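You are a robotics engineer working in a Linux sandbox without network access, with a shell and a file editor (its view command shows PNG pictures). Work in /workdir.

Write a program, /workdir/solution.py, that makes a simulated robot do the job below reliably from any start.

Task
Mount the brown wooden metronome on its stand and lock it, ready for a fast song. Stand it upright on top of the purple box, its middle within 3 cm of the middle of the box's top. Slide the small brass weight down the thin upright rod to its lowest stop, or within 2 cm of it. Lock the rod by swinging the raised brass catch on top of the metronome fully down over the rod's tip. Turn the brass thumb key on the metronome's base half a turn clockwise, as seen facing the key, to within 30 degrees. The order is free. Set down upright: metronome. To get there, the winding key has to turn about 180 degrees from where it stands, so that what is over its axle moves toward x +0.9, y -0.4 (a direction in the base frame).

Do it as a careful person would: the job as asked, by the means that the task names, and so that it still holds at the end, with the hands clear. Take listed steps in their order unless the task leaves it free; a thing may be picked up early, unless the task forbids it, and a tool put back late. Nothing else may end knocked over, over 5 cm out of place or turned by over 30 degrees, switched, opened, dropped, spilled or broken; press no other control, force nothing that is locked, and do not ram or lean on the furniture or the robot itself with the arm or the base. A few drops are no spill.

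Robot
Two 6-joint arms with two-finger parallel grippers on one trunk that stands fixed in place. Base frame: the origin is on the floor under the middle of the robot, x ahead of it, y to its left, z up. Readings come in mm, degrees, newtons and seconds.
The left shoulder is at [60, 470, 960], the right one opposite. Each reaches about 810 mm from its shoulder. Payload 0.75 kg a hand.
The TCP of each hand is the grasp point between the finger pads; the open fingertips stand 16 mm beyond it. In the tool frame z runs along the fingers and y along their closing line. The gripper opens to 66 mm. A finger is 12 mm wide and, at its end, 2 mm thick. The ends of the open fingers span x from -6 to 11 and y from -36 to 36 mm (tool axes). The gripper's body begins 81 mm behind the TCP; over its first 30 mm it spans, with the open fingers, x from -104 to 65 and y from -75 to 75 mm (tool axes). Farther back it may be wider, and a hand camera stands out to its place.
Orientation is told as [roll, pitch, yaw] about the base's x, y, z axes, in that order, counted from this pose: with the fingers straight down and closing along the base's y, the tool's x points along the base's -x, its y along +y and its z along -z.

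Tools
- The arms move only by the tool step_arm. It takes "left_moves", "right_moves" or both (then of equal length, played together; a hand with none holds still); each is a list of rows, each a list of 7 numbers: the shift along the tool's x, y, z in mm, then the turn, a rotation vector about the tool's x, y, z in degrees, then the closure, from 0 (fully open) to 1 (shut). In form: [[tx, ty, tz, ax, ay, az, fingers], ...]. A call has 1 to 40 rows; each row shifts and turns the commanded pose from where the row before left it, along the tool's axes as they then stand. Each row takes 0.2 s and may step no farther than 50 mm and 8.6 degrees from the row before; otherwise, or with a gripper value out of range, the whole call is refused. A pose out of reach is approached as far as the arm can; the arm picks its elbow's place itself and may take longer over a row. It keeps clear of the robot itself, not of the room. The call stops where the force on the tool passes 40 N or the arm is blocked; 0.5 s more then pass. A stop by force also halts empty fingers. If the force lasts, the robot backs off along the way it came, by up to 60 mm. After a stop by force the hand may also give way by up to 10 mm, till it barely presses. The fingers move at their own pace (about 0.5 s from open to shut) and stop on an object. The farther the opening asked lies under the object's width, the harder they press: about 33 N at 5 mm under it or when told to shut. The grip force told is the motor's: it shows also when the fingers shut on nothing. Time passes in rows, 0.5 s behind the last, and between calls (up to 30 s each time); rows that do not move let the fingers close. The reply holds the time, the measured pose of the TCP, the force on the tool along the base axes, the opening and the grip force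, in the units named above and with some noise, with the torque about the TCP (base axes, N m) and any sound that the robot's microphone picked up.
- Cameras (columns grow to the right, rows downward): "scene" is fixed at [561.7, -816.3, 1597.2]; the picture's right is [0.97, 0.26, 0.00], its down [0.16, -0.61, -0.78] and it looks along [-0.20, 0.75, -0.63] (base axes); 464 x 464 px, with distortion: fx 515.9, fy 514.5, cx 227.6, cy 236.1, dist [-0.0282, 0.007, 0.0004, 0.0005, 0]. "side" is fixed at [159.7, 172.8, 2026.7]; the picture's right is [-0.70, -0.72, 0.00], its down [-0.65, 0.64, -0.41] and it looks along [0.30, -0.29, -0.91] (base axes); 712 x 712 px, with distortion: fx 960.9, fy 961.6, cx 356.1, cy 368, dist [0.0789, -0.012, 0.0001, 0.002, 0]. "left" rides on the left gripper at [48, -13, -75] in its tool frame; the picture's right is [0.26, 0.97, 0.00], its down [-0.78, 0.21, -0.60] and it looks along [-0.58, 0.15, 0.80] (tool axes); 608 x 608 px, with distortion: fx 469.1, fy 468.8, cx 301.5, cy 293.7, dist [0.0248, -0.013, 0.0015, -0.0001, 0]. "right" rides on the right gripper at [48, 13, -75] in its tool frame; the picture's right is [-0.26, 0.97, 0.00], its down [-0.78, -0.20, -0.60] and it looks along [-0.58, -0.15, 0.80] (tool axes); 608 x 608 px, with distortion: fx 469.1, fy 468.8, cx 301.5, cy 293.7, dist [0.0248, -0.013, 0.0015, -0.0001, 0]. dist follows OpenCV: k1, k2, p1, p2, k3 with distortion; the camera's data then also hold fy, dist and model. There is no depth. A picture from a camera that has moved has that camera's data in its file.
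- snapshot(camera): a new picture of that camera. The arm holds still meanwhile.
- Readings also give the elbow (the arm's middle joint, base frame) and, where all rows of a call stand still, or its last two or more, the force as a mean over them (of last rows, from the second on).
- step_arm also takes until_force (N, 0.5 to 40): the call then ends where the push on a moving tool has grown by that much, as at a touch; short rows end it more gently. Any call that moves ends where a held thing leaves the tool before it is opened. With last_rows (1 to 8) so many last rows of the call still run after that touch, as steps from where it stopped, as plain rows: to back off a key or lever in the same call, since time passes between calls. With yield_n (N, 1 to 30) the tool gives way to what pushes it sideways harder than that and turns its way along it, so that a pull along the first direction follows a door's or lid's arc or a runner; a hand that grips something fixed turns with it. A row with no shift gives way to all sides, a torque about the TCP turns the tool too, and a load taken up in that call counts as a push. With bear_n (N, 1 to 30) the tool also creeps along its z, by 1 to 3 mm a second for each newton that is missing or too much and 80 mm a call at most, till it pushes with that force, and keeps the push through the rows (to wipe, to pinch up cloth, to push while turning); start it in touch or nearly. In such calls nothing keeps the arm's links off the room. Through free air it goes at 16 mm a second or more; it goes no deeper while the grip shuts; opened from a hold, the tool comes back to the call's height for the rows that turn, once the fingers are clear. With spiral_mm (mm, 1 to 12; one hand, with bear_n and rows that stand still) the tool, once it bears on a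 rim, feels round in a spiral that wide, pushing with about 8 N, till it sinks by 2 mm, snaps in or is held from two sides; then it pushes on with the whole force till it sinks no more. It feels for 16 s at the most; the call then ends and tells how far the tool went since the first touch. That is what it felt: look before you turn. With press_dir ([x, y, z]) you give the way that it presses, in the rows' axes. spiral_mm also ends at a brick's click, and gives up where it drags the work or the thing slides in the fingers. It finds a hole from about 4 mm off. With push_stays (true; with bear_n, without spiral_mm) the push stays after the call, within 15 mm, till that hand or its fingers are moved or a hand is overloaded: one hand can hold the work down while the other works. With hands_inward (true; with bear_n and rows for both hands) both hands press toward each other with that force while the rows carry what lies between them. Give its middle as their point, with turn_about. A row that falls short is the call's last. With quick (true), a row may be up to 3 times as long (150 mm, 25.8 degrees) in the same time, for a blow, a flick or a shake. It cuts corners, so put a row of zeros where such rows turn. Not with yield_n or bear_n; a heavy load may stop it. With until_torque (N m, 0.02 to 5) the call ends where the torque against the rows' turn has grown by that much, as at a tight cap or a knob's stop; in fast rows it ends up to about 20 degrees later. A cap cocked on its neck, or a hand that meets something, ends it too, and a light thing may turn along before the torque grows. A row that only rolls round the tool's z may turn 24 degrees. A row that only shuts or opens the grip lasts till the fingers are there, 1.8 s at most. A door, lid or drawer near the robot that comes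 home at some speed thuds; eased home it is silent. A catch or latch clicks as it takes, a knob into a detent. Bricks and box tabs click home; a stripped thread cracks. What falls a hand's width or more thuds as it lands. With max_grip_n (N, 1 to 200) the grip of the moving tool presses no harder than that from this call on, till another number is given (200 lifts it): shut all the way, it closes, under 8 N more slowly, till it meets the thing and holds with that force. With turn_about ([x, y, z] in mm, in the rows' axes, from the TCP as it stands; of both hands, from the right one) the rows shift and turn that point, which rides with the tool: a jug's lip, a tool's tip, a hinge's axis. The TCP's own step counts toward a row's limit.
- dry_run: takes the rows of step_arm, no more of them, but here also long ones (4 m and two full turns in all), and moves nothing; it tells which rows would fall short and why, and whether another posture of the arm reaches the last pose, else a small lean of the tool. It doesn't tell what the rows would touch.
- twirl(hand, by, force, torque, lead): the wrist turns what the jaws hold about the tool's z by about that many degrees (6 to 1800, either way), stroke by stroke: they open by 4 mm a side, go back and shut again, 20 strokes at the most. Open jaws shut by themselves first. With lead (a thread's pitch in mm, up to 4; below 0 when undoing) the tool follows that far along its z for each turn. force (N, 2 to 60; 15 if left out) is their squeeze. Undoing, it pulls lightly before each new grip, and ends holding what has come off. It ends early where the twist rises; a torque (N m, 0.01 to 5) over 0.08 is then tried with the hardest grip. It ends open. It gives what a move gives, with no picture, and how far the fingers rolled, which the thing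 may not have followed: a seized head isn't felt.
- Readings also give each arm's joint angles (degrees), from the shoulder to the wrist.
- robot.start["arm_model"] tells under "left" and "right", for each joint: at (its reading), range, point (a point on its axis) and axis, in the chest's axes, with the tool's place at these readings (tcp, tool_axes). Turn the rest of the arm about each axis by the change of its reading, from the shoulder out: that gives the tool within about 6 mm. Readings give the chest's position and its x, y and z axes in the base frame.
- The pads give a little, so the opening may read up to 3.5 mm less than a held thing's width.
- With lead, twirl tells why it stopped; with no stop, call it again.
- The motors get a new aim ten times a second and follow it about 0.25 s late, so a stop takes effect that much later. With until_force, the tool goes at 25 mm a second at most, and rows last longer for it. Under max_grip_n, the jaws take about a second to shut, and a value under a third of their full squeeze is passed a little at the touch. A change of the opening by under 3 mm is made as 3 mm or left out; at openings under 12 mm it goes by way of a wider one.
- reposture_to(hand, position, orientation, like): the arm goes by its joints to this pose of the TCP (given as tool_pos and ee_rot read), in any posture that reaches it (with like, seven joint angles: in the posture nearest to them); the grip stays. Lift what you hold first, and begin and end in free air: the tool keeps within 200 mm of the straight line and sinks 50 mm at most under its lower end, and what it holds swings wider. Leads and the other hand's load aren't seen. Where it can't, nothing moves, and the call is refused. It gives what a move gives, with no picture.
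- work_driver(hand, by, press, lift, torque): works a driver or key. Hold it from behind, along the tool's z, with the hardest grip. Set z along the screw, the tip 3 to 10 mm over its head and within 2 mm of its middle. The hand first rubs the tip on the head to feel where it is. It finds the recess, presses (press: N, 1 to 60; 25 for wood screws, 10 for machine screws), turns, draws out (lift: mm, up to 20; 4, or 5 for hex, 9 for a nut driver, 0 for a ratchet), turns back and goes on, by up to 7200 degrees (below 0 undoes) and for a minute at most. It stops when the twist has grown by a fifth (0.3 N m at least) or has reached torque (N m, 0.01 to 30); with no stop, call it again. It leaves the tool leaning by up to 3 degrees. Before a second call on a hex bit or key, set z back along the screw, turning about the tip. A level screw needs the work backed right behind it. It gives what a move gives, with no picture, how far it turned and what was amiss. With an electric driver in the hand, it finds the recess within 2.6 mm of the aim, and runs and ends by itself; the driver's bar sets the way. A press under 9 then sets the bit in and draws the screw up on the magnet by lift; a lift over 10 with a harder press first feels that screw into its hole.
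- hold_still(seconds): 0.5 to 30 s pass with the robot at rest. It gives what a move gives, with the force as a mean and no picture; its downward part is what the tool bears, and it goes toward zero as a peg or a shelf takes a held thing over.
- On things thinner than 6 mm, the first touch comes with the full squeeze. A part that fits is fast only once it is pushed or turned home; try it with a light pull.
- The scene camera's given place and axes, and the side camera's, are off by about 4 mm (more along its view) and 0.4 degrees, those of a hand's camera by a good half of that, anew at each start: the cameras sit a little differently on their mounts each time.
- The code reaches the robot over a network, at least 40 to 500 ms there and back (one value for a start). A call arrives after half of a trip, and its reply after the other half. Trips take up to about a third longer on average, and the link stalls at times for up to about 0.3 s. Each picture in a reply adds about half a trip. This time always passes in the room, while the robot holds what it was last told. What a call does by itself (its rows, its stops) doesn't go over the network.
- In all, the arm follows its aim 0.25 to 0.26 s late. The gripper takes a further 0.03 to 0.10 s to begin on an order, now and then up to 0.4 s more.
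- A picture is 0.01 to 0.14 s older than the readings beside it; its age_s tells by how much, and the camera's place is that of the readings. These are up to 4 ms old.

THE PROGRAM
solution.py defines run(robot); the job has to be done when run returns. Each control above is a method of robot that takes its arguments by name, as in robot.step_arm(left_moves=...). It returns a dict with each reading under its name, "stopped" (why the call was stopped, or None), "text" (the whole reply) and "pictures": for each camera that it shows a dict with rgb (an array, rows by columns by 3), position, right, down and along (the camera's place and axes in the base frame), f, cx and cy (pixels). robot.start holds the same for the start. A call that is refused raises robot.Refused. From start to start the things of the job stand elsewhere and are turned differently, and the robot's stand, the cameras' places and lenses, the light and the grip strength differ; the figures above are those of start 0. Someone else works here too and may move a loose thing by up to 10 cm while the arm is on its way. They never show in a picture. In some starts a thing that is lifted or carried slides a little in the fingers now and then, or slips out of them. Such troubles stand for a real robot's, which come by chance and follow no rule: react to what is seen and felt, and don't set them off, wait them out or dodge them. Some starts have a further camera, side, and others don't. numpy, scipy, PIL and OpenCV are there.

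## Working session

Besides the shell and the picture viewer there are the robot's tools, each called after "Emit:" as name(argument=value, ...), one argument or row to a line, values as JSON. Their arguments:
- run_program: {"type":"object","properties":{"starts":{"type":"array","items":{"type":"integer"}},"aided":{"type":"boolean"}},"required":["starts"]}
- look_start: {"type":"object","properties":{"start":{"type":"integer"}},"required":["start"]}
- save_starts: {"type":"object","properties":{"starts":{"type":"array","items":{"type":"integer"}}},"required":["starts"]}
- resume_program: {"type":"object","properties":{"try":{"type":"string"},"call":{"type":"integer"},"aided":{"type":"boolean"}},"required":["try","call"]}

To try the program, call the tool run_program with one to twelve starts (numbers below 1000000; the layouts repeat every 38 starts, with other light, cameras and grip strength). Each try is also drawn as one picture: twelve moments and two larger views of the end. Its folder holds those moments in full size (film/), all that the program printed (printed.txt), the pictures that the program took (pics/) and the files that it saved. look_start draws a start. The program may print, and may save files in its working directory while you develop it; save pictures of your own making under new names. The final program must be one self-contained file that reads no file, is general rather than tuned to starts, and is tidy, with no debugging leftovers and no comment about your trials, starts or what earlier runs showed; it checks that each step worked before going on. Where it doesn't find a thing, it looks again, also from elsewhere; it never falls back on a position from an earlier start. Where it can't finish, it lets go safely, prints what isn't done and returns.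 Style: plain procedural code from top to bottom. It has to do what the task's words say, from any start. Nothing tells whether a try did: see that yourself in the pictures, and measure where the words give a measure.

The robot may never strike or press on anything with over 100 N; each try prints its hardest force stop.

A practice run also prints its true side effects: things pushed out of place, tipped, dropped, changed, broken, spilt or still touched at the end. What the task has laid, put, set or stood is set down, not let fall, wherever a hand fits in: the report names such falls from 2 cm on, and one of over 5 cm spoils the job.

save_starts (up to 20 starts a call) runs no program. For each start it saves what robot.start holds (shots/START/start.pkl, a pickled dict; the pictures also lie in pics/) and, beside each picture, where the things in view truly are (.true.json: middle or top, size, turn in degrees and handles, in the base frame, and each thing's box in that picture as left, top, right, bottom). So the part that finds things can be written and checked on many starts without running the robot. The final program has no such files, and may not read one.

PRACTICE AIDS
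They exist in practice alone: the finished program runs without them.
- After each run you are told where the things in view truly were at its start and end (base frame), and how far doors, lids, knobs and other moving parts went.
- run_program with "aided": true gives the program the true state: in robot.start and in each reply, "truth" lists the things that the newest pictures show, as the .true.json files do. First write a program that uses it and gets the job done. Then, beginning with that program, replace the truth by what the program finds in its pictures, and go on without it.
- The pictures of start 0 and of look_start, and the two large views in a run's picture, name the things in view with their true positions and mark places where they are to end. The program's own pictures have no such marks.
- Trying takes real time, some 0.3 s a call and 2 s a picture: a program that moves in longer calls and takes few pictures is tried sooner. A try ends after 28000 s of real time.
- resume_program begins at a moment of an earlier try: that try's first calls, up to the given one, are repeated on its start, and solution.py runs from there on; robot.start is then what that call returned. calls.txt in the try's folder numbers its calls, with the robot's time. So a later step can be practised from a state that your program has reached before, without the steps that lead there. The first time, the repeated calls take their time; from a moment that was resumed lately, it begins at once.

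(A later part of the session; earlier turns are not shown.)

View /workdir/pics/t.png

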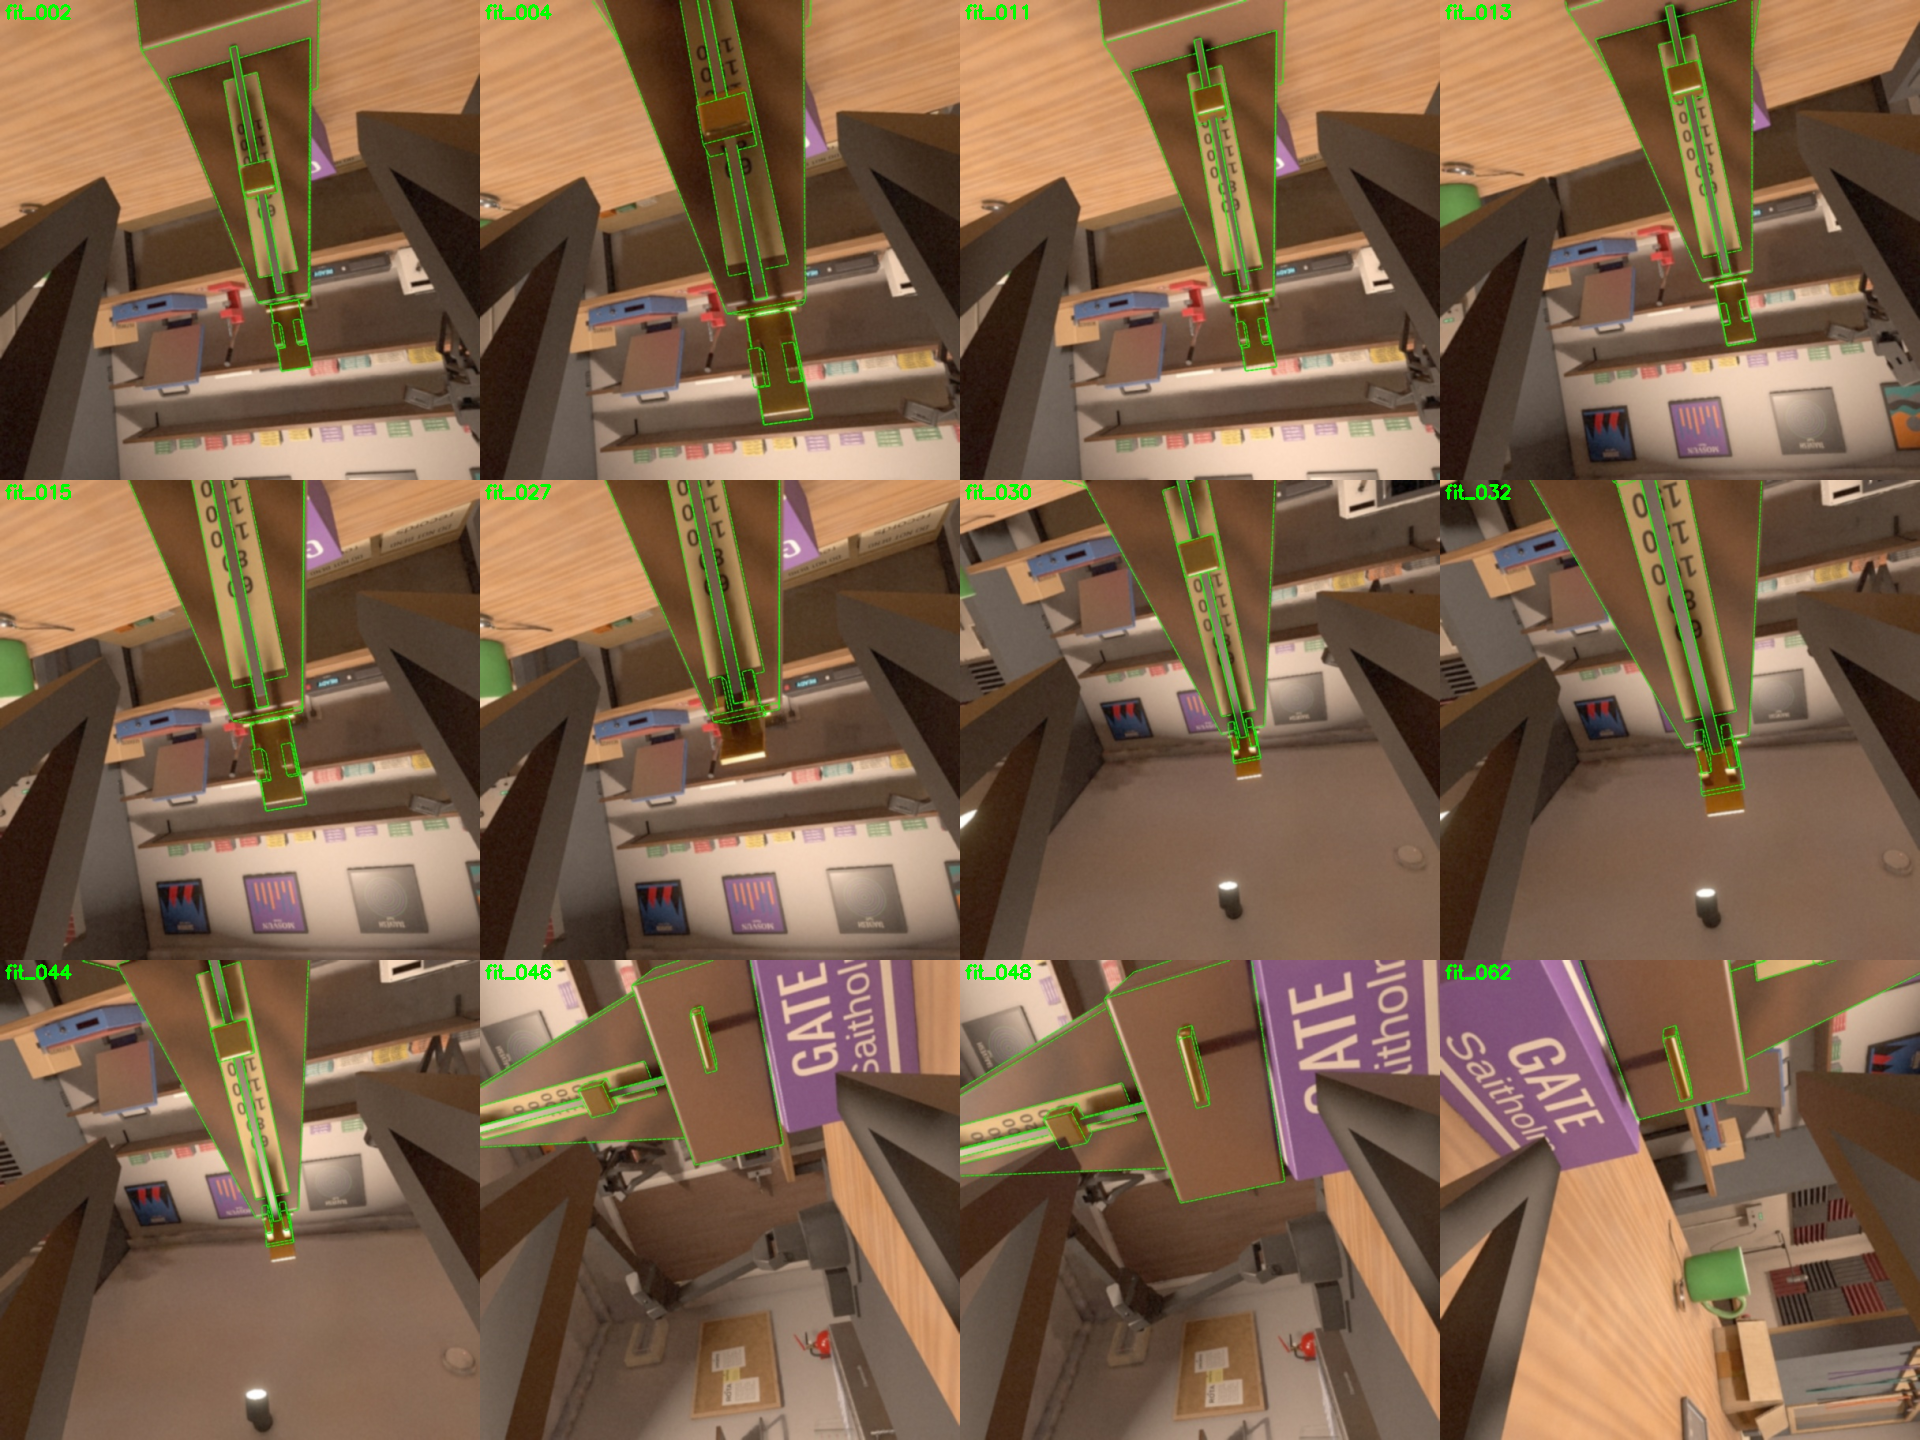

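```bash
cd /workdir; ls; wc -l src/* dev/*; cat mk.sh; cat src/a_geom.py src/b_motion.py
```

```text
__pycache__
crop.py
dev
lay.py
mk.sh
mont.py
pics
runs
shots
solution.py
src
start0
tile.py
    83 src/a_geom.py
   202 src/b_motion.py
   375 src/c_vision.py
   159 src/d_plan.py
   122 src/e_steps.py
    57 dev/dbg.py
    30 dev/e1.py
    20 dev/e2.py
    31 dev/e3.py
    17 dev/e4.py
    88 dev/fit0.py
     2 dev/init0.pkl
    75 dev/init1.pkl
    11 dev/init2.pkl
    39 dev/kin.py
    62 dev/mot0.py
    19 dev/o0.txt
    19 dev/o1.txt
    49 dev/poses.pkl
    19 dev/t1.py
    25 dev/t10.py
    40 dev/t11.py
    18 dev/t12.py
     8 dev/t13.py
    11 dev/t14.py
    15 dev/t2.py
    33 dev/t3.py
    11 dev/t4.py
    11 dev/t5.py
    45 dev/t6.py
    13 dev/t7.py
    13 dev/t8.py
     9 dev/t9.py
    20 dev/u.py
    59 dev/vis0.py
  1810 total
#!/bin/bash
cd /workdir; cat src/[a-e]_*.py "$@" > solution.py; python -m py_compile solution.py
"""Set the metronome's weight, catch and key, and stand it on the purple box.

Lengths are in mm and angles in degrees; poses are 4x4 matrices. The metronome's frame has its origin
in the middle of its underside, x to the right as one faces the rod, y into the case and z up.
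"""
import heapq
import math

import cv2
import numpy as np
from numpy.linalg import inv, norm
from scipy.spatial.transform import Rotation

HANDS = ("left", "right")
MIRROR = {"left": -1, "right": 1}
TABLE_Z = 880.0
BOX_SIZE = (95.0, 150.0, 65.0)
WEIGHT_LOWEST = 108.0
CATCH_HINGE = (0.0, -9.5, 223.0)
KEY_AXLE = (25.0, 0.0, 30.0)


# ---------------------------------------------------------------- poses

def turn(axis, angle):
    """Pose turned about the axis "x", "y" or "z"."""
    i, j = {"x": (1, 2), "y": (2, 0), "z": (0, 1)}[axis]
    pose = np.eye(4)
    pose[i, i] = pose[j, j] = math.cos(math.radians(angle))
    pose[j, i] = math.sin(math.radians(angle))
    pose[i, j] = -pose[j, i]
    return pose


def shift(x, y, z):
    pose = np.eye(4)
    pose[:3, 3] = x, y, z
    return pose


def stepped(step):
    """Pose from a shift and a rotation vector."""
    pose = shift(*step[:3])
    pose[:3, :3] = cv2.Rodrigues(np.radians(np.asarray(step[3:], float)))[0]
    return pose


def step_between(a, b):
    """The shift and rotation vector that lead from pose a to pose b, in a's axes."""
    d = inv(a) @ b
    return np.r_[d[:3, 3], Rotation.from_matrix(d[:3, :3]).as_rotvec(degrees=True)]


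def carried(pose, points):
    return np.asarray(points, float) @ pose[:3, :3].T + pose[:3, 3]


def wrap(angle, period=360):
    return (angle + period / 2) % period - period / 2


def standing(x, y, z, yaw):
    return shift(x, y, z) @ turn("z", yaw)


def yaw_of(pose):
    return math.degrees(math.atan2(pose[1, 0], pose[0, 0]))


def tilt_of(pose):
    return math.degrees(math.acos(min(1.0, max(-1.0, pose[2, 2]))))


def level_distance(a, b):
    return norm(a[:2, 3] - b[:2, 3])


def between(a, b, mm, deg):
    """Poses along the straight way from a (left out) to b, at most mm and deg apart."""
    step = step_between(a, b)
    count = max(1, math.ceil(norm(step[:3]) / mm), math.ceil(norm(step[3:]) / deg))
    return [a @ stepped(step * (i + 1) / count) for i in range(count)]



# ---------------------------------------------------------------- the arms' geometry

UPPER_ARM, FOREARM, HAND_LENGTH, ELBOW_BEND = 305.9, 300.0, 200.0, 11.31
JOINT_LIMITS = np.array([(-172, 172), (-100, 68), (12, 172), (-172, 172), (-102, 122), (-173, 173)])
FINGERS_DOWN = np.diag([-1.0, 1.0, -1.0, 1.0])
HAND_BALLS = np.array(
    [(2, side * y, z, r) for side in (-1, 1) for y, z, r in ((35, 10, 8), (38, -10, 12), (42, -35, 18), (46, -62, 24))]
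    + [(x, y, -100, 25) for x in (-15, 20) for y in (-52, -18, 18, 52)]
    + [(46, 0, -88, 22), (-50, 0, -110, 28), (-80, 0, -105, 28), (0, 0, -140, 42), (0, 0, -195, 42)])


def shoulder(hand):
    return np.array([60.0, -470.0 * MIRROR[hand], 960.0])


def aimed(azimuth, pitch, roll=0.0):
    """Tool turned so that its fingers point along azimuth and pitch down; at roll 0 its camera is below."""
    return turn("z", azimuth) @ turn("y", 90 + pitch) @ turn("z", roll)


def elbow_pose(hand, joints):
    return (shift(*shoulder(hand)) @ turn("z", MIRROR[hand] * joints[0]) @ turn("y", joints[1] + ELBOW_BEND)
            @ shift(0, 0, UPPER_ARM) @ turn("y", joints[2] - ELBOW_BEND))


def tool_pose(hand, joints):
    return (elbow_pose(hand, joints) @ shift(0, 0, FOREARM) @ turn("z", MIRROR[hand] * joints[3])
            @ turn("y", joints[4]) @ turn("z", MIRROR[hand] * joints[5]) @ shift(0, 0, HAND_LENGTH))


def postures(hand, pose):
    """The joint angles that reach a pose, whatever their limits."""
    wrist = pose[:3, 3] - HAND_LENGTH * pose[:3, 2] - shoulder(hand)
    span = norm(wrist)
    if not 60 < span < UPPER_ARM + FOREARM:
        return []
    heading = math.degrees(math.atan2(wrist[1], wrist[0]))
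    lean = math.degrees(math.atan2(math.hypot(wrist[0], wrist[1]), wrist[2]))
    upper = lean - math.degrees(math.acos((UPPER_ARM ** 2 + span ** 2 - FOREARM ** 2) / (2 * UPPER_ARM * span)))
    lower = lean + math.degrees(math.acos((FOREARM ** 2 + span ** 2 - UPPER_ARM ** 2) / (2 * FOREARM * span)))
    m = (turn("z", heading) @ turn("y", lower)).T[:3, :3] @ pose[:3, :3]
    twist, roll = math.degrees(math.atan2(m[1, 2], m[0, 2])), math.degrees(math.atan2(m[2, 1], -m[2, 0]))
    side = MIRROR[hand]
    return [np.array([side * heading, upper - ELBOW_BEND, lower - upper + ELBOW_BEND, side * wrap(twist + flip),
                      tilt_of(m) * (-1 if flip else 1), side * wrap(roll + flip)]) for flip in (0, 180)]


def within_limits(joints, margin=0):
    return bool(np.all(joints > JOINT_LIMITS[:, 0] + margin) and np.all(joints < JOINT_LIMITS[:, 1] - margin))


def joint_path(hand, poses, joints, margin=0):
    """Joint angles along poses, going on smoothly from the given ones; None where the arm can't follow."""
    path = []
    for pose in poses:
        nearest = min(postures(hand, pose), key=lambda q: abs(q - joints).sum(), default=None)
        if nearest is None or not within_limits(nearest, margin) or abs(nearest - joints).max() > 50:
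            return None
        joints = nearest
        path.append(joints)
    return path


def clearance(hand, joints, obstacles):
    """The least room between the arm and the table or the obstacles, each a pose and two corners."""
    elbow, tool = elbow_pose(hand, joints), tool_pose(hand, joints)
    centres = np.r_[carried(tool, HAND_BALLS[:, :3]), carried(elbow, np.linspace((0, 0, 0), (0, 0, FOREARM), 7))]
    radii = np.r_[HAND_BALLS[:, 3], np.full(7, 40)]
    room = (centres[:, 2] - radii).min() - TABLE_Z
    for pose, low, high in obstacles:
        local = carried(inv(pose), centres)
        room = min(room, (norm(np.maximum(0, np.maximum(low - local, local - high)), axis=1) - radii).min())
    return room


def joint_line(hand, a, b):
    """Joint angles from a (left out) to b, in steps that fit one row each."""
    poses = [tool_pose(hand, q) for q in np.linspace(a, b, 9)]
    steps = 8 * np.array([step_between(p, n) for p, n in zip(poses, poses[1:])])
    count = math.ceil(max(1, norm(steps[:, :3], axis=1).max() / 35, norm(steps[:, 3:], axis=1).max() / 7.5,
                          abs(b - a).max() / 12))
    return list(np.linspace(a, b, count + 1)[1:])


def route(hand, a, b, obstacles):
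    """A free way between two postures, drawing the arm in and up as far as needed."""
    def drawn_in(joints, amount):
        return np.r_[joints[0], max(joints[1] - amount, min(joints[1], -65)),
                     min(joints[2] + 0.8 * amount, max(joints[2], 135)), joints[3:]]

    needed = min(45, clearance(hand, a, obstacles) - 2, clearance(hand, b, obstacles) - 2)
    amounts = (0, 12, 25, 45, 70)
    for first, last in sorted(((i, j) for i in amounts for j in amounts), key=sum):
        stops = [a, drawn_in(a, first), drawn_in(b, last), b]
        path = [q for u, v in zip(stops, stops[1:]) if abs(u - v).max() > 0 for q in joint_line(hand, u, v)]
        if all(clearance(hand, q, obstacles) >= needed for q in path):
            return path
    return None


# ---------------------------------------------------------------- moving

def read_pose(hand, reading):
    pose = shift(*reading[hand + "_tool_pos"])
    pose[:3, :3] = Rotation.from_euler("xyz", reading[hand + "_ee_rot"], degrees=True).as_matrix()
    return pose @ FINGERS_DOWN


def take_pose(arm, pose):
    """Sharpen the joint readings by the steadier reading of the tool's pose."""
    exact = joint_path(arm["hand"], [pose], arm["read"], -8)
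    if exact and abs(exact[0] - arm["read"]).max() < 8:
        arm["read"] = exact[0]


def take_reading(arm, reading):
    arm["read"] = np.delete(np.array(reading[arm["hand"] + "_joint angles"], float), 2)
    arm["gap"] = reading[arm["hand"] + "_finger_gap"]
    take_pose(arm, read_pose(arm["hand"], reading))


def joints_of(arm):
    """The true joint angles: the readings plus the offsets that the hand's camera has revealed."""
    return arm["read"] + arm["offsets"]


def pose_of(arm):
    return tool_pose(arm["hand"], joints_of(arm))


def command(arm, joints):
    """The pose to ask for so that the soft joints come to rest at these angles, given the way they last moved."""
    lever = (UPPER_ARM * math.sin(math.radians(joints[1] + ELBOW_BEND))
             + FOREARM * math.sin(math.radians(joints[1] + joints[2])))
    falling = np.array([-0.3, 0.2 - lever / 175, -0.9, 0.0, -0.4, -0.3]) + arm["trail"][0]
    rising = np.array([0.1, 0.7 - lever / 550, 0.1, 0.6, 0.3, 0.3]) + arm["trail"][1]
    return tool_pose(arm["hand"], joints - arm["offsets"] + falling + (rising - falling) * (arm["side"] + 1) / 2)


def send(arm, poses):
    """Command these poses, one a row; tells whether the arm went all the way."""
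    rows = []
    for pose in poses:
        for part in between(arm["aim"], pose, 49, 8.5):
            rows.append([float(v) for v in step_between(arm["aim"], part)] + [arm["closure"]])
            arm["aim"] = part
    for first in range(0, len(rows), 40):
        reading = arm["robot"].step_arm(**{arm["hand"] + "_moves": rows[first:first + 40]})
        take_reading(arm, reading)
        if reading["stopped"]:
            print("The", arm["hand"], "arm was stopped:", reading["stopped"])
            arm["side"] = np.zeros(6)
            arm["aim"] = command(arm, joints_of(arm))
            return False
    return True


def follow(arm, path, learn=True):
    """Go along joint angles, leading each joint by its lag; in free air the lag is learnt on the way."""
    poses, last = [], joints_of(arm)
    for joints in path:
        arm["side"] = np.clip(arm["side"] + (joints - last) / 0.06, -1, 1)
        poses.append(command(arm, joints))
        last = joints
    if not send(arm, poses + poses[-1:]):
        return False
    if learn:
        miss = np.clip(last - joints_of(arm), -1, 1) * (abs(arm["side"]) > 0.99)
        miss[[3, 5]] *= abs(last[4]) > 10
        arm["trail"] += 0.7 * miss * np.array([arm["side"] < 0, arm["side"] > 0])
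    return True


def glide(arm, stops, mm=12, deg=4, learn=True):
    """Go in straight lines through the poses in stops."""
    poses = [pose_of(arm)]
    for stop in stops:
        poses += between(poses[-1], stop, mm, deg)
    path = joint_path(arm["hand"], poses[1:], joints_of(arm), -2)
    return path is not None and follow(arm, path, learn)


def settle(arm, pose, within=1.5, mm=12):
    """Go straight to a pose in free air, and correct until the readings agree."""
    for _ in range(4):
        if not glide(arm, [pose], mm):
            return False
        if norm(step_between(pose_of(arm), pose)[:3]) < within:
            break
    return True


def travel(arm, joints, obstacles):
    path = route(arm["hand"], joints_of(arm), joints, obstacles)
    return path is not None and (not path or follow(arm, path))


def set_gap(arm, gap):
    arm["closure"] = 1 - gap / 66
    return send(arm, [arm["aim"]] * 2)
```

```bash
cd /workdir; cat src/c_vision.py
```

```text
# ---------------------------------------------------------------- shapes

BLOCK_EDGES = np.array([(a, a | b) for a in range(8) for b in (1, 2, 4) if not a & b])
BLOCK_FACES = np.array([(0, 4, 2), (1, 3, 5), (0, 1, 4), (2, 6, 3), (0, 2, 1), (4, 5, 6)])
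FINGER_HULL = [(-4, -1, 17), (10, -1, 17), (-4, 4, 17), (10, 4, 17), (-25, 2, -48), (-25, 20, -48),
               (22, 28, -48), (26, 2, -48)]
FINGER_OUTLINE = [((-1.26, -0.36, 16), (8.03, -0.36, 16)), ((-1.26, -0.36, 16), (-19.72, 4.75, -35)),
                  ((8.03, 3.0, 16), (18.69, 23.96, -35))]


def block(x, y, z, top_x=None):
    """The corners of a block, which tapers to top_x if that is given."""
    return np.array([((top_x if k and top_x else x)[i], y[j], z[k])
                     for k in (0, 1) for j in (0, 1) for i in (0, 1)], float)


def metronome_parts(weight=153.0, catch=80.0, key=0.0, rod=0.0):
    """The blocks of the metronome, for a height of the weight and angles of catch, key and rod."""
    swing = shift(0, 0, 55) @ turn("y", rod) @ shift(0, 0, -55)
    hinge = shift(*CATCH_HINGE) @ turn("x", -catch)
    return {
        "base": block((-54.5, 54.5), (-44.3, 44.3), (0, 59.8)),
        "tower": block((-49.3, 49.3), (-14.4, 39.7), (59.8, 220.3), (-14.6, 14.6)),
        "scale": block((-11.4, 11.4), (-15.0, -13), (74.4, 206.8)),
        "rod": carried(swing, block((-2.2, 2.2), (-27.5, -26), (61, 218))),
        "weight": carried(swing, block((-9.3, 9.3), (-33.7, -22.5), (weight - 8.3, weight + 7.7))),
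        "key": carried(shift(*KEY_AXLE) @ turn("y", key), block((-13.5, 13.5), (-72.5, -57), (-2.7, 2.7))),
        "catch": carried(hinge, block((-8.2, 8.2), (-36, 0), (-1, 1))),
        "left prong": carried(hinge, block((-7.5, -3.8), (-24.5, -13), (-15, -1))),
        "right prong": carried(hinge, block((3.8, 7.5), (-24.5, -13), (-15, -1))),
    }


def box_parts():
    x, y, z = BOX_SIZE
    return {"box": block((-x / 2, x / 2), (-y / 2, y / 2), (0, z))}


def shape(parts, names=None):
    """The edges of the named parts, and the face planes of all parts, which may hide them."""
    solids = np.array(list(parts.values()))
    corner = solids[:, BLOCK_FACES]
    normal = np.cross(corner[:, :, 1] - corner[:, :, 0], corner[:, :, 2] - corner[:, :, 0])
    normal /= norm(normal, axis=2, keepdims=True)
    blocks = np.array([parts[name] for name in names or parts])
    return {"blocks": blocks, "edges": blocks[:, BLOCK_EDGES].reshape(-1, 2, 3), "normal": normal,
            "offset": (normal * corner[:, :, 0]).sum(2), "slack": 0.6}


def hidden(model, points, eye):
    """Which points the model's solids hide from the eye."""
    if "normal" not in model:
        return np.zeros(len(points), bool)
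    depth = np.einsum("sfk,pk->psf", model["normal"], points) - model["offset"] + 0.3
    rate = np.einsum("sfk,pk->psf", model["normal"], eye - points)
    cross = -depth / np.where(abs(rate) < 1e-9, 1e-9, rate)
    return (np.where(rate < 0, cross, 0).max(2) < np.where(rate >= 0, cross, 1).min(2)).any(1)


# ---------------------------------------------------------------- pictures

def camera_pose(picture):
    u, _, v = np.linalg.svd(np.c_[picture["right"], picture["down"], picture["along"]])
    pose = shift(*picture["position"])
    pose[:3, :3] = u @ v
    return pose


def prepared(picture, eye):
    """A picture with its gradients; eye is the camera's pose in the frame in which poses are wanted."""
    smooth = cv2.GaussianBlur(np.asarray(picture["rgb"], np.float32), (0, 0), 1.0)
    logs = np.log(smooth + 12)
    free = np.zeros(smooth.shape[:2], np.uint8)
    free[4:-4, 4:-4] = 1
    return {"rgb": smooth, "gx": cv2.Sobel(logs, -1, 1, 0) / 8, "gy": cv2.Sobel(logs, -1, 0, 1) / 8,
            "free": free, "eye": eye, "from_base": inv(eye), "maps": {},
            "focal": np.array([picture["f"], picture.get("fy", picture["f"])]),
            "centre": np.array([picture["cx"], picture["cy"]]), "dist": picture.get("dist", np.zeros(5))}


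def pixels(view, pose, points):
    p = carried(view["from_base"] @ pose, points)
    xy = np.clip(p[..., :2] / np.maximum(p[..., 2:], 1), -20, 20)
    x, y = np.moveaxis(np.clip(xy, -0.8, 0.8), -1, 0)
    k1, k2, p1, p2, k3 = view["dist"]
    r = x * x + y * y
    bend = np.stack([2 * p1 * x * y + p2 * (r + 2 * x * x), p1 * (r + 2 * y * y) + 2 * p2 * x * y], -1)
    return (xy * (1 + r * (k1 + r * (k2 + r * k3)))[..., None] + bend) * view["focal"] + view["centre"]


def ground_point(view, pixel, z):
    """Where the ray through a pixel meets the height z."""
    flat = cv2.undistortPoints(((pixel - view["centre"]) / view["focal"]).reshape(1, 1, 2), np.eye(3),
                               np.asarray(view["dist"], float)).ravel()
    ray, origin = view["eye"][:3, :3] @ np.r_[flat, 1], view["eye"][:3, 3]
    return origin + ray * (z - origin[2]) / min(ray[2], -1e-3)


def read(image, places):
    places = places.astype(np.float32)
    return cv2.remap(image, places[..., 0], places[..., 1], cv2.INTER_LINEAR)


def silhouette(view, pose, blocks):
    mask = np.zeros_like(view["free"])
    for corners in blocks:
        cv2.fillConvexPoly(mask, cv2.convexHull(pixels(view, pose, corners).round().astype(np.int32)), 1)
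    return mask


def ignore(view, pose, blocks, margin):
    """Leave what these blocks cover out of all fits."""
    view["free"] &= 1 - cv2.dilate(silhouette(view, pose, blocks), np.ones((2 * margin + 1,) * 2))
    view["maps"] = {}


def purple(view):
    r, g, b = np.moveaxis(view["rgb"], 2, 0)
    return (b > 1.22 * g + 4) & (r > 1.05 * g) & (b > 0.72 * r)


def wooden(view):
    r, g, b = np.moveaxis(view["rgb"], 2, 0)
    return (r > 1.12 * g) & (g > 0.92 * b) & (r > 1.25 * b)


# ---------------------------------------------------------------- fitting a shape to a picture's edges

def edge_pieces(view, pose, model, length):
    """The model's visible edges, cut into pieces of about that many pixels."""
    edges = model["edges"]
    ends = pixels(view, pose, edges)
    span = np.minimum(norm(ends[:, 1] - ends[:, 0], axis=1), 1500)
    count = np.where(span < length / 4, 0, np.maximum(1, np.round(span / length))).astype(int)
    edge = np.repeat(np.arange(len(edges)), count)
    index = np.arange(len(edge)) - np.repeat(np.cumsum(count) - count, count)
    share = np.c_[index + 0.1, index + 0.9] / count[edge, None]
    pieces = edges[edge, :1] + share[..., None] * (edges[edge, 1:] - edges[edge, :1])
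    eye = (inv(pose) @ view["eye"])[:3, 3]
    return pieces[~hidden(model, pieces.reshape(-1, 3), eye).reshape(-1, 2).any(1)]


def edge_maps(view, shrink, pad):
    """For twelve directions, how clearly an edge of that direction passes near each pixel."""
    if (shrink, pad) not in view["maps"]:
        gx, gy, free = (cv2.resize(view[name], None, fx=1 / shrink, fy=1 / shrink, interpolation=cv2.INTER_AREA)
                        for name in ("gx", "gy", "free"))
        xx, yy, xy = (gx * gx).mean(2), (gy * gy).mean(2), (gx * gy).mean(2)
        maps = []
        for angle in np.arange(12) * math.pi / 6:
            match = np.maximum(0, ((xx - yy) * math.cos(angle) + 2 * xy * math.sin(angle)) / (xx + yy + 1e-9))
            clear = cv2.dilate(match ** 3 * (xx + yy) / (xx + yy + 0.025 ** 2), np.ones((3, 3)))
            clear = cv2.GaussianBlur(clear, (0, 0), 1.0)
            clear = np.where(free > 0, clear - cv2.blur(clear, (25, 25)), 0.05)
            maps.append(np.pad(clear, pad, constant_values=0.05).astype(np.float32))
        view["maps"][shrink, pad] = maps
    return view["maps"][shrink, pad]


def best_slide(view, pose, model, reach, shrink):
    """Slide the model's outline over the picture: the best score and its shift in pixels."""
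    r = int(reach / shrink)
    maps = edge_maps(view, shrink, 2 * r)
    ends = pixels(view, pose, edge_pieces(view, pose, model, 4 * shrink + 2))
    along = ends[:, 1] - ends[:, 0]
    direction = np.round(np.arctan2(along[:, 1], along[:, 0]) / math.pi * 12 + 6).astype(int) % 12
    corner = np.round((ends.mean(1) + 0.5) / shrink - 0.5).astype(int) + r
    length = norm(along, axis=1).astype(np.float32)
    total = np.zeros((2 * r + 1, 2 * r + 1), np.float32)
    for (x, y), d, w in zip(corner, direction, length):
        if 0 <= x < maps[0].shape[1] - 2 * r and 0 <= y < maps[0].shape[0] - 2 * r:
            total += maps[d][y:y + 2 * r + 1, x:x + 2 * r + 1] * w
    y, x = np.unravel_index(total.argmax(), total.shape)
    return total[y, x] / max(length.sum(), 1), np.array([x - r, y - r]) * shrink


def nearest_edges(view, pose, pieces, reach):
    """For each piece: its normal, the distance to the picture's edge, that edge's clearness, the length seen."""
    ends = pixels(view, pose, pieces)
    along = ends[:, 1] - ends[:, 0]
    length = np.maximum(norm(along, axis=1), 1e-6)
    normal = np.c_[-along[:, 1], along[:, 0]] / length[:, None]
    offsets = np.arange(-reach - 1, reach + 1.1, 0.5)
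    line = ends[:, :1] + np.linspace(0, 1, 6)[:, None] * along[:, None]
    grid = (line[:, :, None] + offsets[:, None] * normal[:, None, None]).reshape(len(pieces), -1, 2)
    slope = read(view["gx"], grid) * normal[:, :1, None] + read(view["gy"], grid) * normal[:, 1:, None]
    strength = np.sqrt((slope.reshape(len(pieces), 6, -1, 3).mean(1) ** 2).mean(2))
    clear = strength ** 2 / (strength ** 2 + 0.02 ** 2)
    peak = (strength[:, 1:-1] >= strength[:, :-2]) & (strength[:, 1:-1] > strength[:, 2:])
    merit = peak * (clear * strength ** 0.3)[:, 1:-1] * np.exp(-(offsets[1:-1] / reach) ** 2)
    rows, best = np.arange(len(pieces)), merit.argmax(1) + 1
    before, top, after = (strength[rows, best + i] for i in (-1, 0, 1))
    seen = read(view["free"], ends).min(1) > 0
    found = seen & (merit.max(1) > 0)
    distance = offsets[best] + 0.25 * (before - after) / np.minimum(before - 2 * top + after, -1e-9)
    return normal, np.where(found, distance, 0), clear[rows, best] * found, length * seen


def refine(view, pose, model, spread, reaches=(10, 7, 5, 4, 3, 3), length=20, expected=None):
    """Draw the model onto the picture's edges; spread is the covariance of its six axes about the expected pose.

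    Returns the pose with its covariance, the share of the visible outline that lies on edges, and that
    length in pixels.
    """
    expected, stiffness = pose if expected is None else expected, inv(spread)
    nudges = [stepped(d) for d in 0.1 * np.eye(6)]
    for reach in reaches:
        pieces = edge_pieces(view, pose, model, length)
        if len(pieces) < 4:
            return {"pose": pose, "spread": spread, "share": 0.0, "length": 0.0}
        normal, distance, clear, seen = nearest_edges(view, pose, pieces, reach)
        middle = pieces.mean(1)
        here = pixels(view, pose, middle)
        slope = np.stack([((pixels(view, pose @ n, middle) - here) * normal).sum(1) / 0.1 for n in nudges], 1)
        noise = 1 + model.get("slack", 0) * view["focal"][0] / norm(carried(view["from_base"] @ pose, middle), axis=1)
        step, pull = np.zeros(6), stiffness @ step_between(expected, pose)
        for _ in range(6):
            w = clear * seen / length / (noise * (1 + ((distance - slope @ step) / (0.3 * reach * noise ** 0.5)) ** 2)) ** 2
            firmness = slope.T @ (w[:, None] * slope) + stiffness
            step = np.linalg.solve(firmness, slope.T @ (w * distance) - pull)
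        pose = pose @ stepped(step)
    matched = (seen * clear * np.exp(-((distance - slope @ step) / (1.7 * noise ** 0.5)) ** 2)).sum()
    return {"pose": pose, "spread": inv(firmness), "share": matched / max(seen.sum(), 1), "length": matched}


def spreads(*deviations):
    return np.diag(np.square(deviations, dtype=float))


def rough_poses(view, guess, model, reach):
    """The likeliest poses of a model whose outline lies within reach pixels of the guess."""
    middle = carried(view["from_base"] @ guess, model["blocks"].mean((0, 1)))
    ray = middle / norm(middle)
    starts = []
    for roll in (-6, -3, 0, 3, 6):
        for scale in (0.92, 1, 1.08):
            moved = shift(*(middle * scale)) @ stepped(np.r_[0, 0, 0, ray * roll]) @ shift(*-middle)
            score, slide = best_slide(view, view["eye"] @ moved @ view["from_base"] @ guess, model, reach, 4)
            aim = ray / max(ray[2], 0.3) + np.r_[slide / view["focal"], 0]
            swing = stepped(np.r_[0, 0, 0, np.degrees(np.cross(ray, aim / norm(aim)))])
            starts.append((score, view["eye"] @ swing @ moved @ view["from_base"] @ guess))
    return [guess] + [pose for _, pose in sorted(starts, key=lambda s: -s[0])[:5]]


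def search_table(views, model, colour, z, places, yaws, spread):
    """The best upright pose at height z within spread of one of the places, judged in all the views."""
    top = model["blocks"][..., 2].max()
    starts = []
    for view in views:
        found = []
        reach = spread * view["focal"][0] / norm(view["eye"][:3, 3] - np.r_[np.mean(places, 0), z])
        for x, y in places:
            for yaw in yaws:
                pose = standing(x, y, z, yaw)
                score, slide = best_slide(view, pose, model, reach, 2)
                point = ground_point(view, pixels(view, pose, (0, 0, top / 3)) + slide, z + top / 3)
                found.append((score, standing(point[0], point[1], z, yaw)))
        starts += [pose for _, pose in sorted(found, key=lambda s: -s[0])[:16]]
    best = {"score": 0.0}
    masks = [colour(view) for view in views]
    for pose in starts:
        fits = []
        for view, mask in zip(views, masks):
            fit = refine(view, pose, model, spreads(30, 30, 1.5, 0.2, 0.2, 10), (6, 4, 3, 2, 2), 10)
            inside = (silhouette(view, fit["pose"], model["blocks"]) & view["free"]) > 0
            whole = read(view["free"], pixels(view, fit["pose"], model["blocks"])).mean()
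            score = fit["share"] * min(1, (mask & inside).sum() / (0.6 * inside.sum() + 1)) * min(1, whole / 0.7)
            fits.append((score, fit["pose"]))
        weight = np.array([score for score, _ in fits]) ** 6 + 1e-12
        score = 0.5 * (max(s for s, _ in fits) + np.mean([s for s, _ in fits]))
        if score > best["score"]:
            mean = np.average([p for _, p in fits], 0, weight)
            best = {"score": score, "pose": standing(mean[0, 3], mean[1, 3], z, yaw_of(mean))}
    return best



# ---------------------------------------------------------------- the hands' cameras

def on_both_fingers(points, gap):
    points = np.asarray(points, float) + (0, gap / 2, 0)
    return np.array([points, points * (1, -1, 1)])


def fit_mount(picture, told):
    """Where the camera truly sits on the hand, from the outline of the open fingers."""
    view = prepared(picture, told)
    model = {"edges": on_both_fingers(FINGER_OUTLINE, 66).reshape(-1, 2, 3)}
    fits = [refine(view, shift(*start), model, spreads(2, 1.5, 2.5, 0.2, 0.2, 0.2), (14, 9, 6, 4, 3, 3))
            for start in np.r_[np.zeros((1, 3)), 3 * np.eye(3), -3 * np.eye(3)]]
    best = max(fits, key=lambda fit: fit["share"] - 0.003 * norm(fit["pose"][:3, 3]))
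    return {"mount": inv(best["pose"]) @ told, "share": best["share"]}


def hand_view(arm):
    """A new picture from the hand, with its fingers left out."""
    picture = arm["robot"].snapshot(camera=arm["hand"])["pictures"][arm["hand"]]
    take_pose(arm, camera_pose(picture) @ inv(arm["told mount"]))
    if arm["gap"] > 65 and arm["camera"]["share"] < 0.9:
        arm["camera"] = max(arm["camera"], fit_mount(picture, arm["told mount"]), key=lambda fit: fit["share"])
    view = prepared(picture, pose_of(arm) @ arm["camera"]["mount"])
    ignore(view, pose_of(arm), on_both_fingers(FINGER_HULL, arm["gap"]), 3)
    return view


# ---------------------------------------------------------------- what is believed
# One Kalman filter holds the offsets of both arms' joint readings, the places (x, y, z, yaw) of the two
# things, and the error that the fixed cameras make in all places alike.

SLOTS = {"left": slice(0, 6), "right": slice(6, 12), "metronome": slice(12, 16), "box": slice(16, 20),
         "cameras": slice(20, 22)}
FIRST_SPREAD = spreads(*(1.0, 1.1, 1.3, 2.7, 2.0, 3.0) * 2, *(500, 500, 1, 180) * 2, 7, 7)
LOOSE = spreads(40, 40, 0, 12)


def place_of(job, name):
    return standing(*job["mean"][SLOTS[name]])


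def believe(job, name, pose, mm, deg):
    """Start afresh with a thing's place."""
    slot = SLOTS[name]
    job["mean"][slot] = *pose[:3, 3], yaw_of(pose)
    job["spread"][slot], job["spread"][:, slot] = 0, 0
    job["spread"][slot, slot] = spreads(mm, mm, 0.7, deg)


def doubt(job, name, mm, deg):
    job["spread"][SLOTS[name], SLOTS[name]] += spreads(mm, mm, 0, deg)


def believe_cameras(job, name, pose):
    """Start afresh with a place that the fixed cameras show, and that shares their error."""
    believe(job, name, pose, 4, 2)
    link = np.eye(len(job["mean"]))
    link[SLOTS[name], SLOTS["cameras"]] = np.eye(4, 2)
    job["mean"][:], job["spread"][:] = link @ job["mean"], link @ job["spread"] @ link.T


def sensitivity(job, arm, name):
    """How the thing's apparent pose depends on the filter's values, and the covariance of all other errors."""
    tool, thing, place = pose_of(arm), place_of(job, name), job["mean"][SLOTS[name]]
    slope = np.zeros((6, len(job["mean"])))
    slope[:, SLOTS[arm["hand"]]] = np.transpose(
        [step_between(thing, tool @ inv(tool_pose(arm["hand"], joints_of(arm) + d)) @ thing) for d in 0.01 * np.eye(6)])
    slope[:, SLOTS[name]] = np.transpose([step_between(thing, standing(*(place + d))) for d in 0.01 * np.eye(4)])
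    other = np.transpose([step_between(thing, tool @ stepped(d) @ inv(tool) @ thing) for d in 0.01 * np.eye(6)])
    return 100 * slope, 1e4 * other @ spreads(1.3, 1.3, 1.3, 0.4, 0.4, 0.4) @ other.T


def sight(job, arm, view, name, model):
    """Fit a thing in a hand's picture and learn from it; returns its pose as that hand sees it, or None."""
    guess, tool = place_of(job, name), pose_of(arm)
    slope, noise = sensitivity(job, arm, name)
    starts = rough_poses(view, guess, model, 100)
    fits = []
    for weight, extra in ((1.1, 0 * LOOSE), (1.0, LOOSE)):
        prior = job["spread"].copy()
        prior[SLOTS[name], SLOTS[name]] += extra
        spread = slope @ prior @ slope.T + noise
        for start in starts:
            fit = refine(view, start, model, spread, expected=guess)
            step = step_between(guess, fit["pose"])
            surprise = step @ inv(spread) @ step
            fits.append((weight * fit["length"] * fit["share"] / (1 + (surprise / 30) ** 2), fit, prior, spread, step))
    _, fit, prior, spread, step = max(fits, key=lambda f: f[0])
    if fit["share"] < 0.55 or fit["length"] < 350:
        return None
    gain = prior @ slope.T @ inv(spread)
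    job["mean"] += gain @ step
    job["spread"][:] = prior - gain @ (spread - fit["spread"]) @ gain.T
    view["eye"] = pose_of(arm) @ inv(tool) @ view["eye"]
    view["from_base"] = inv(view["eye"])
    return pose_of(arm) @ inv(tool) @ fit["pose"]
```

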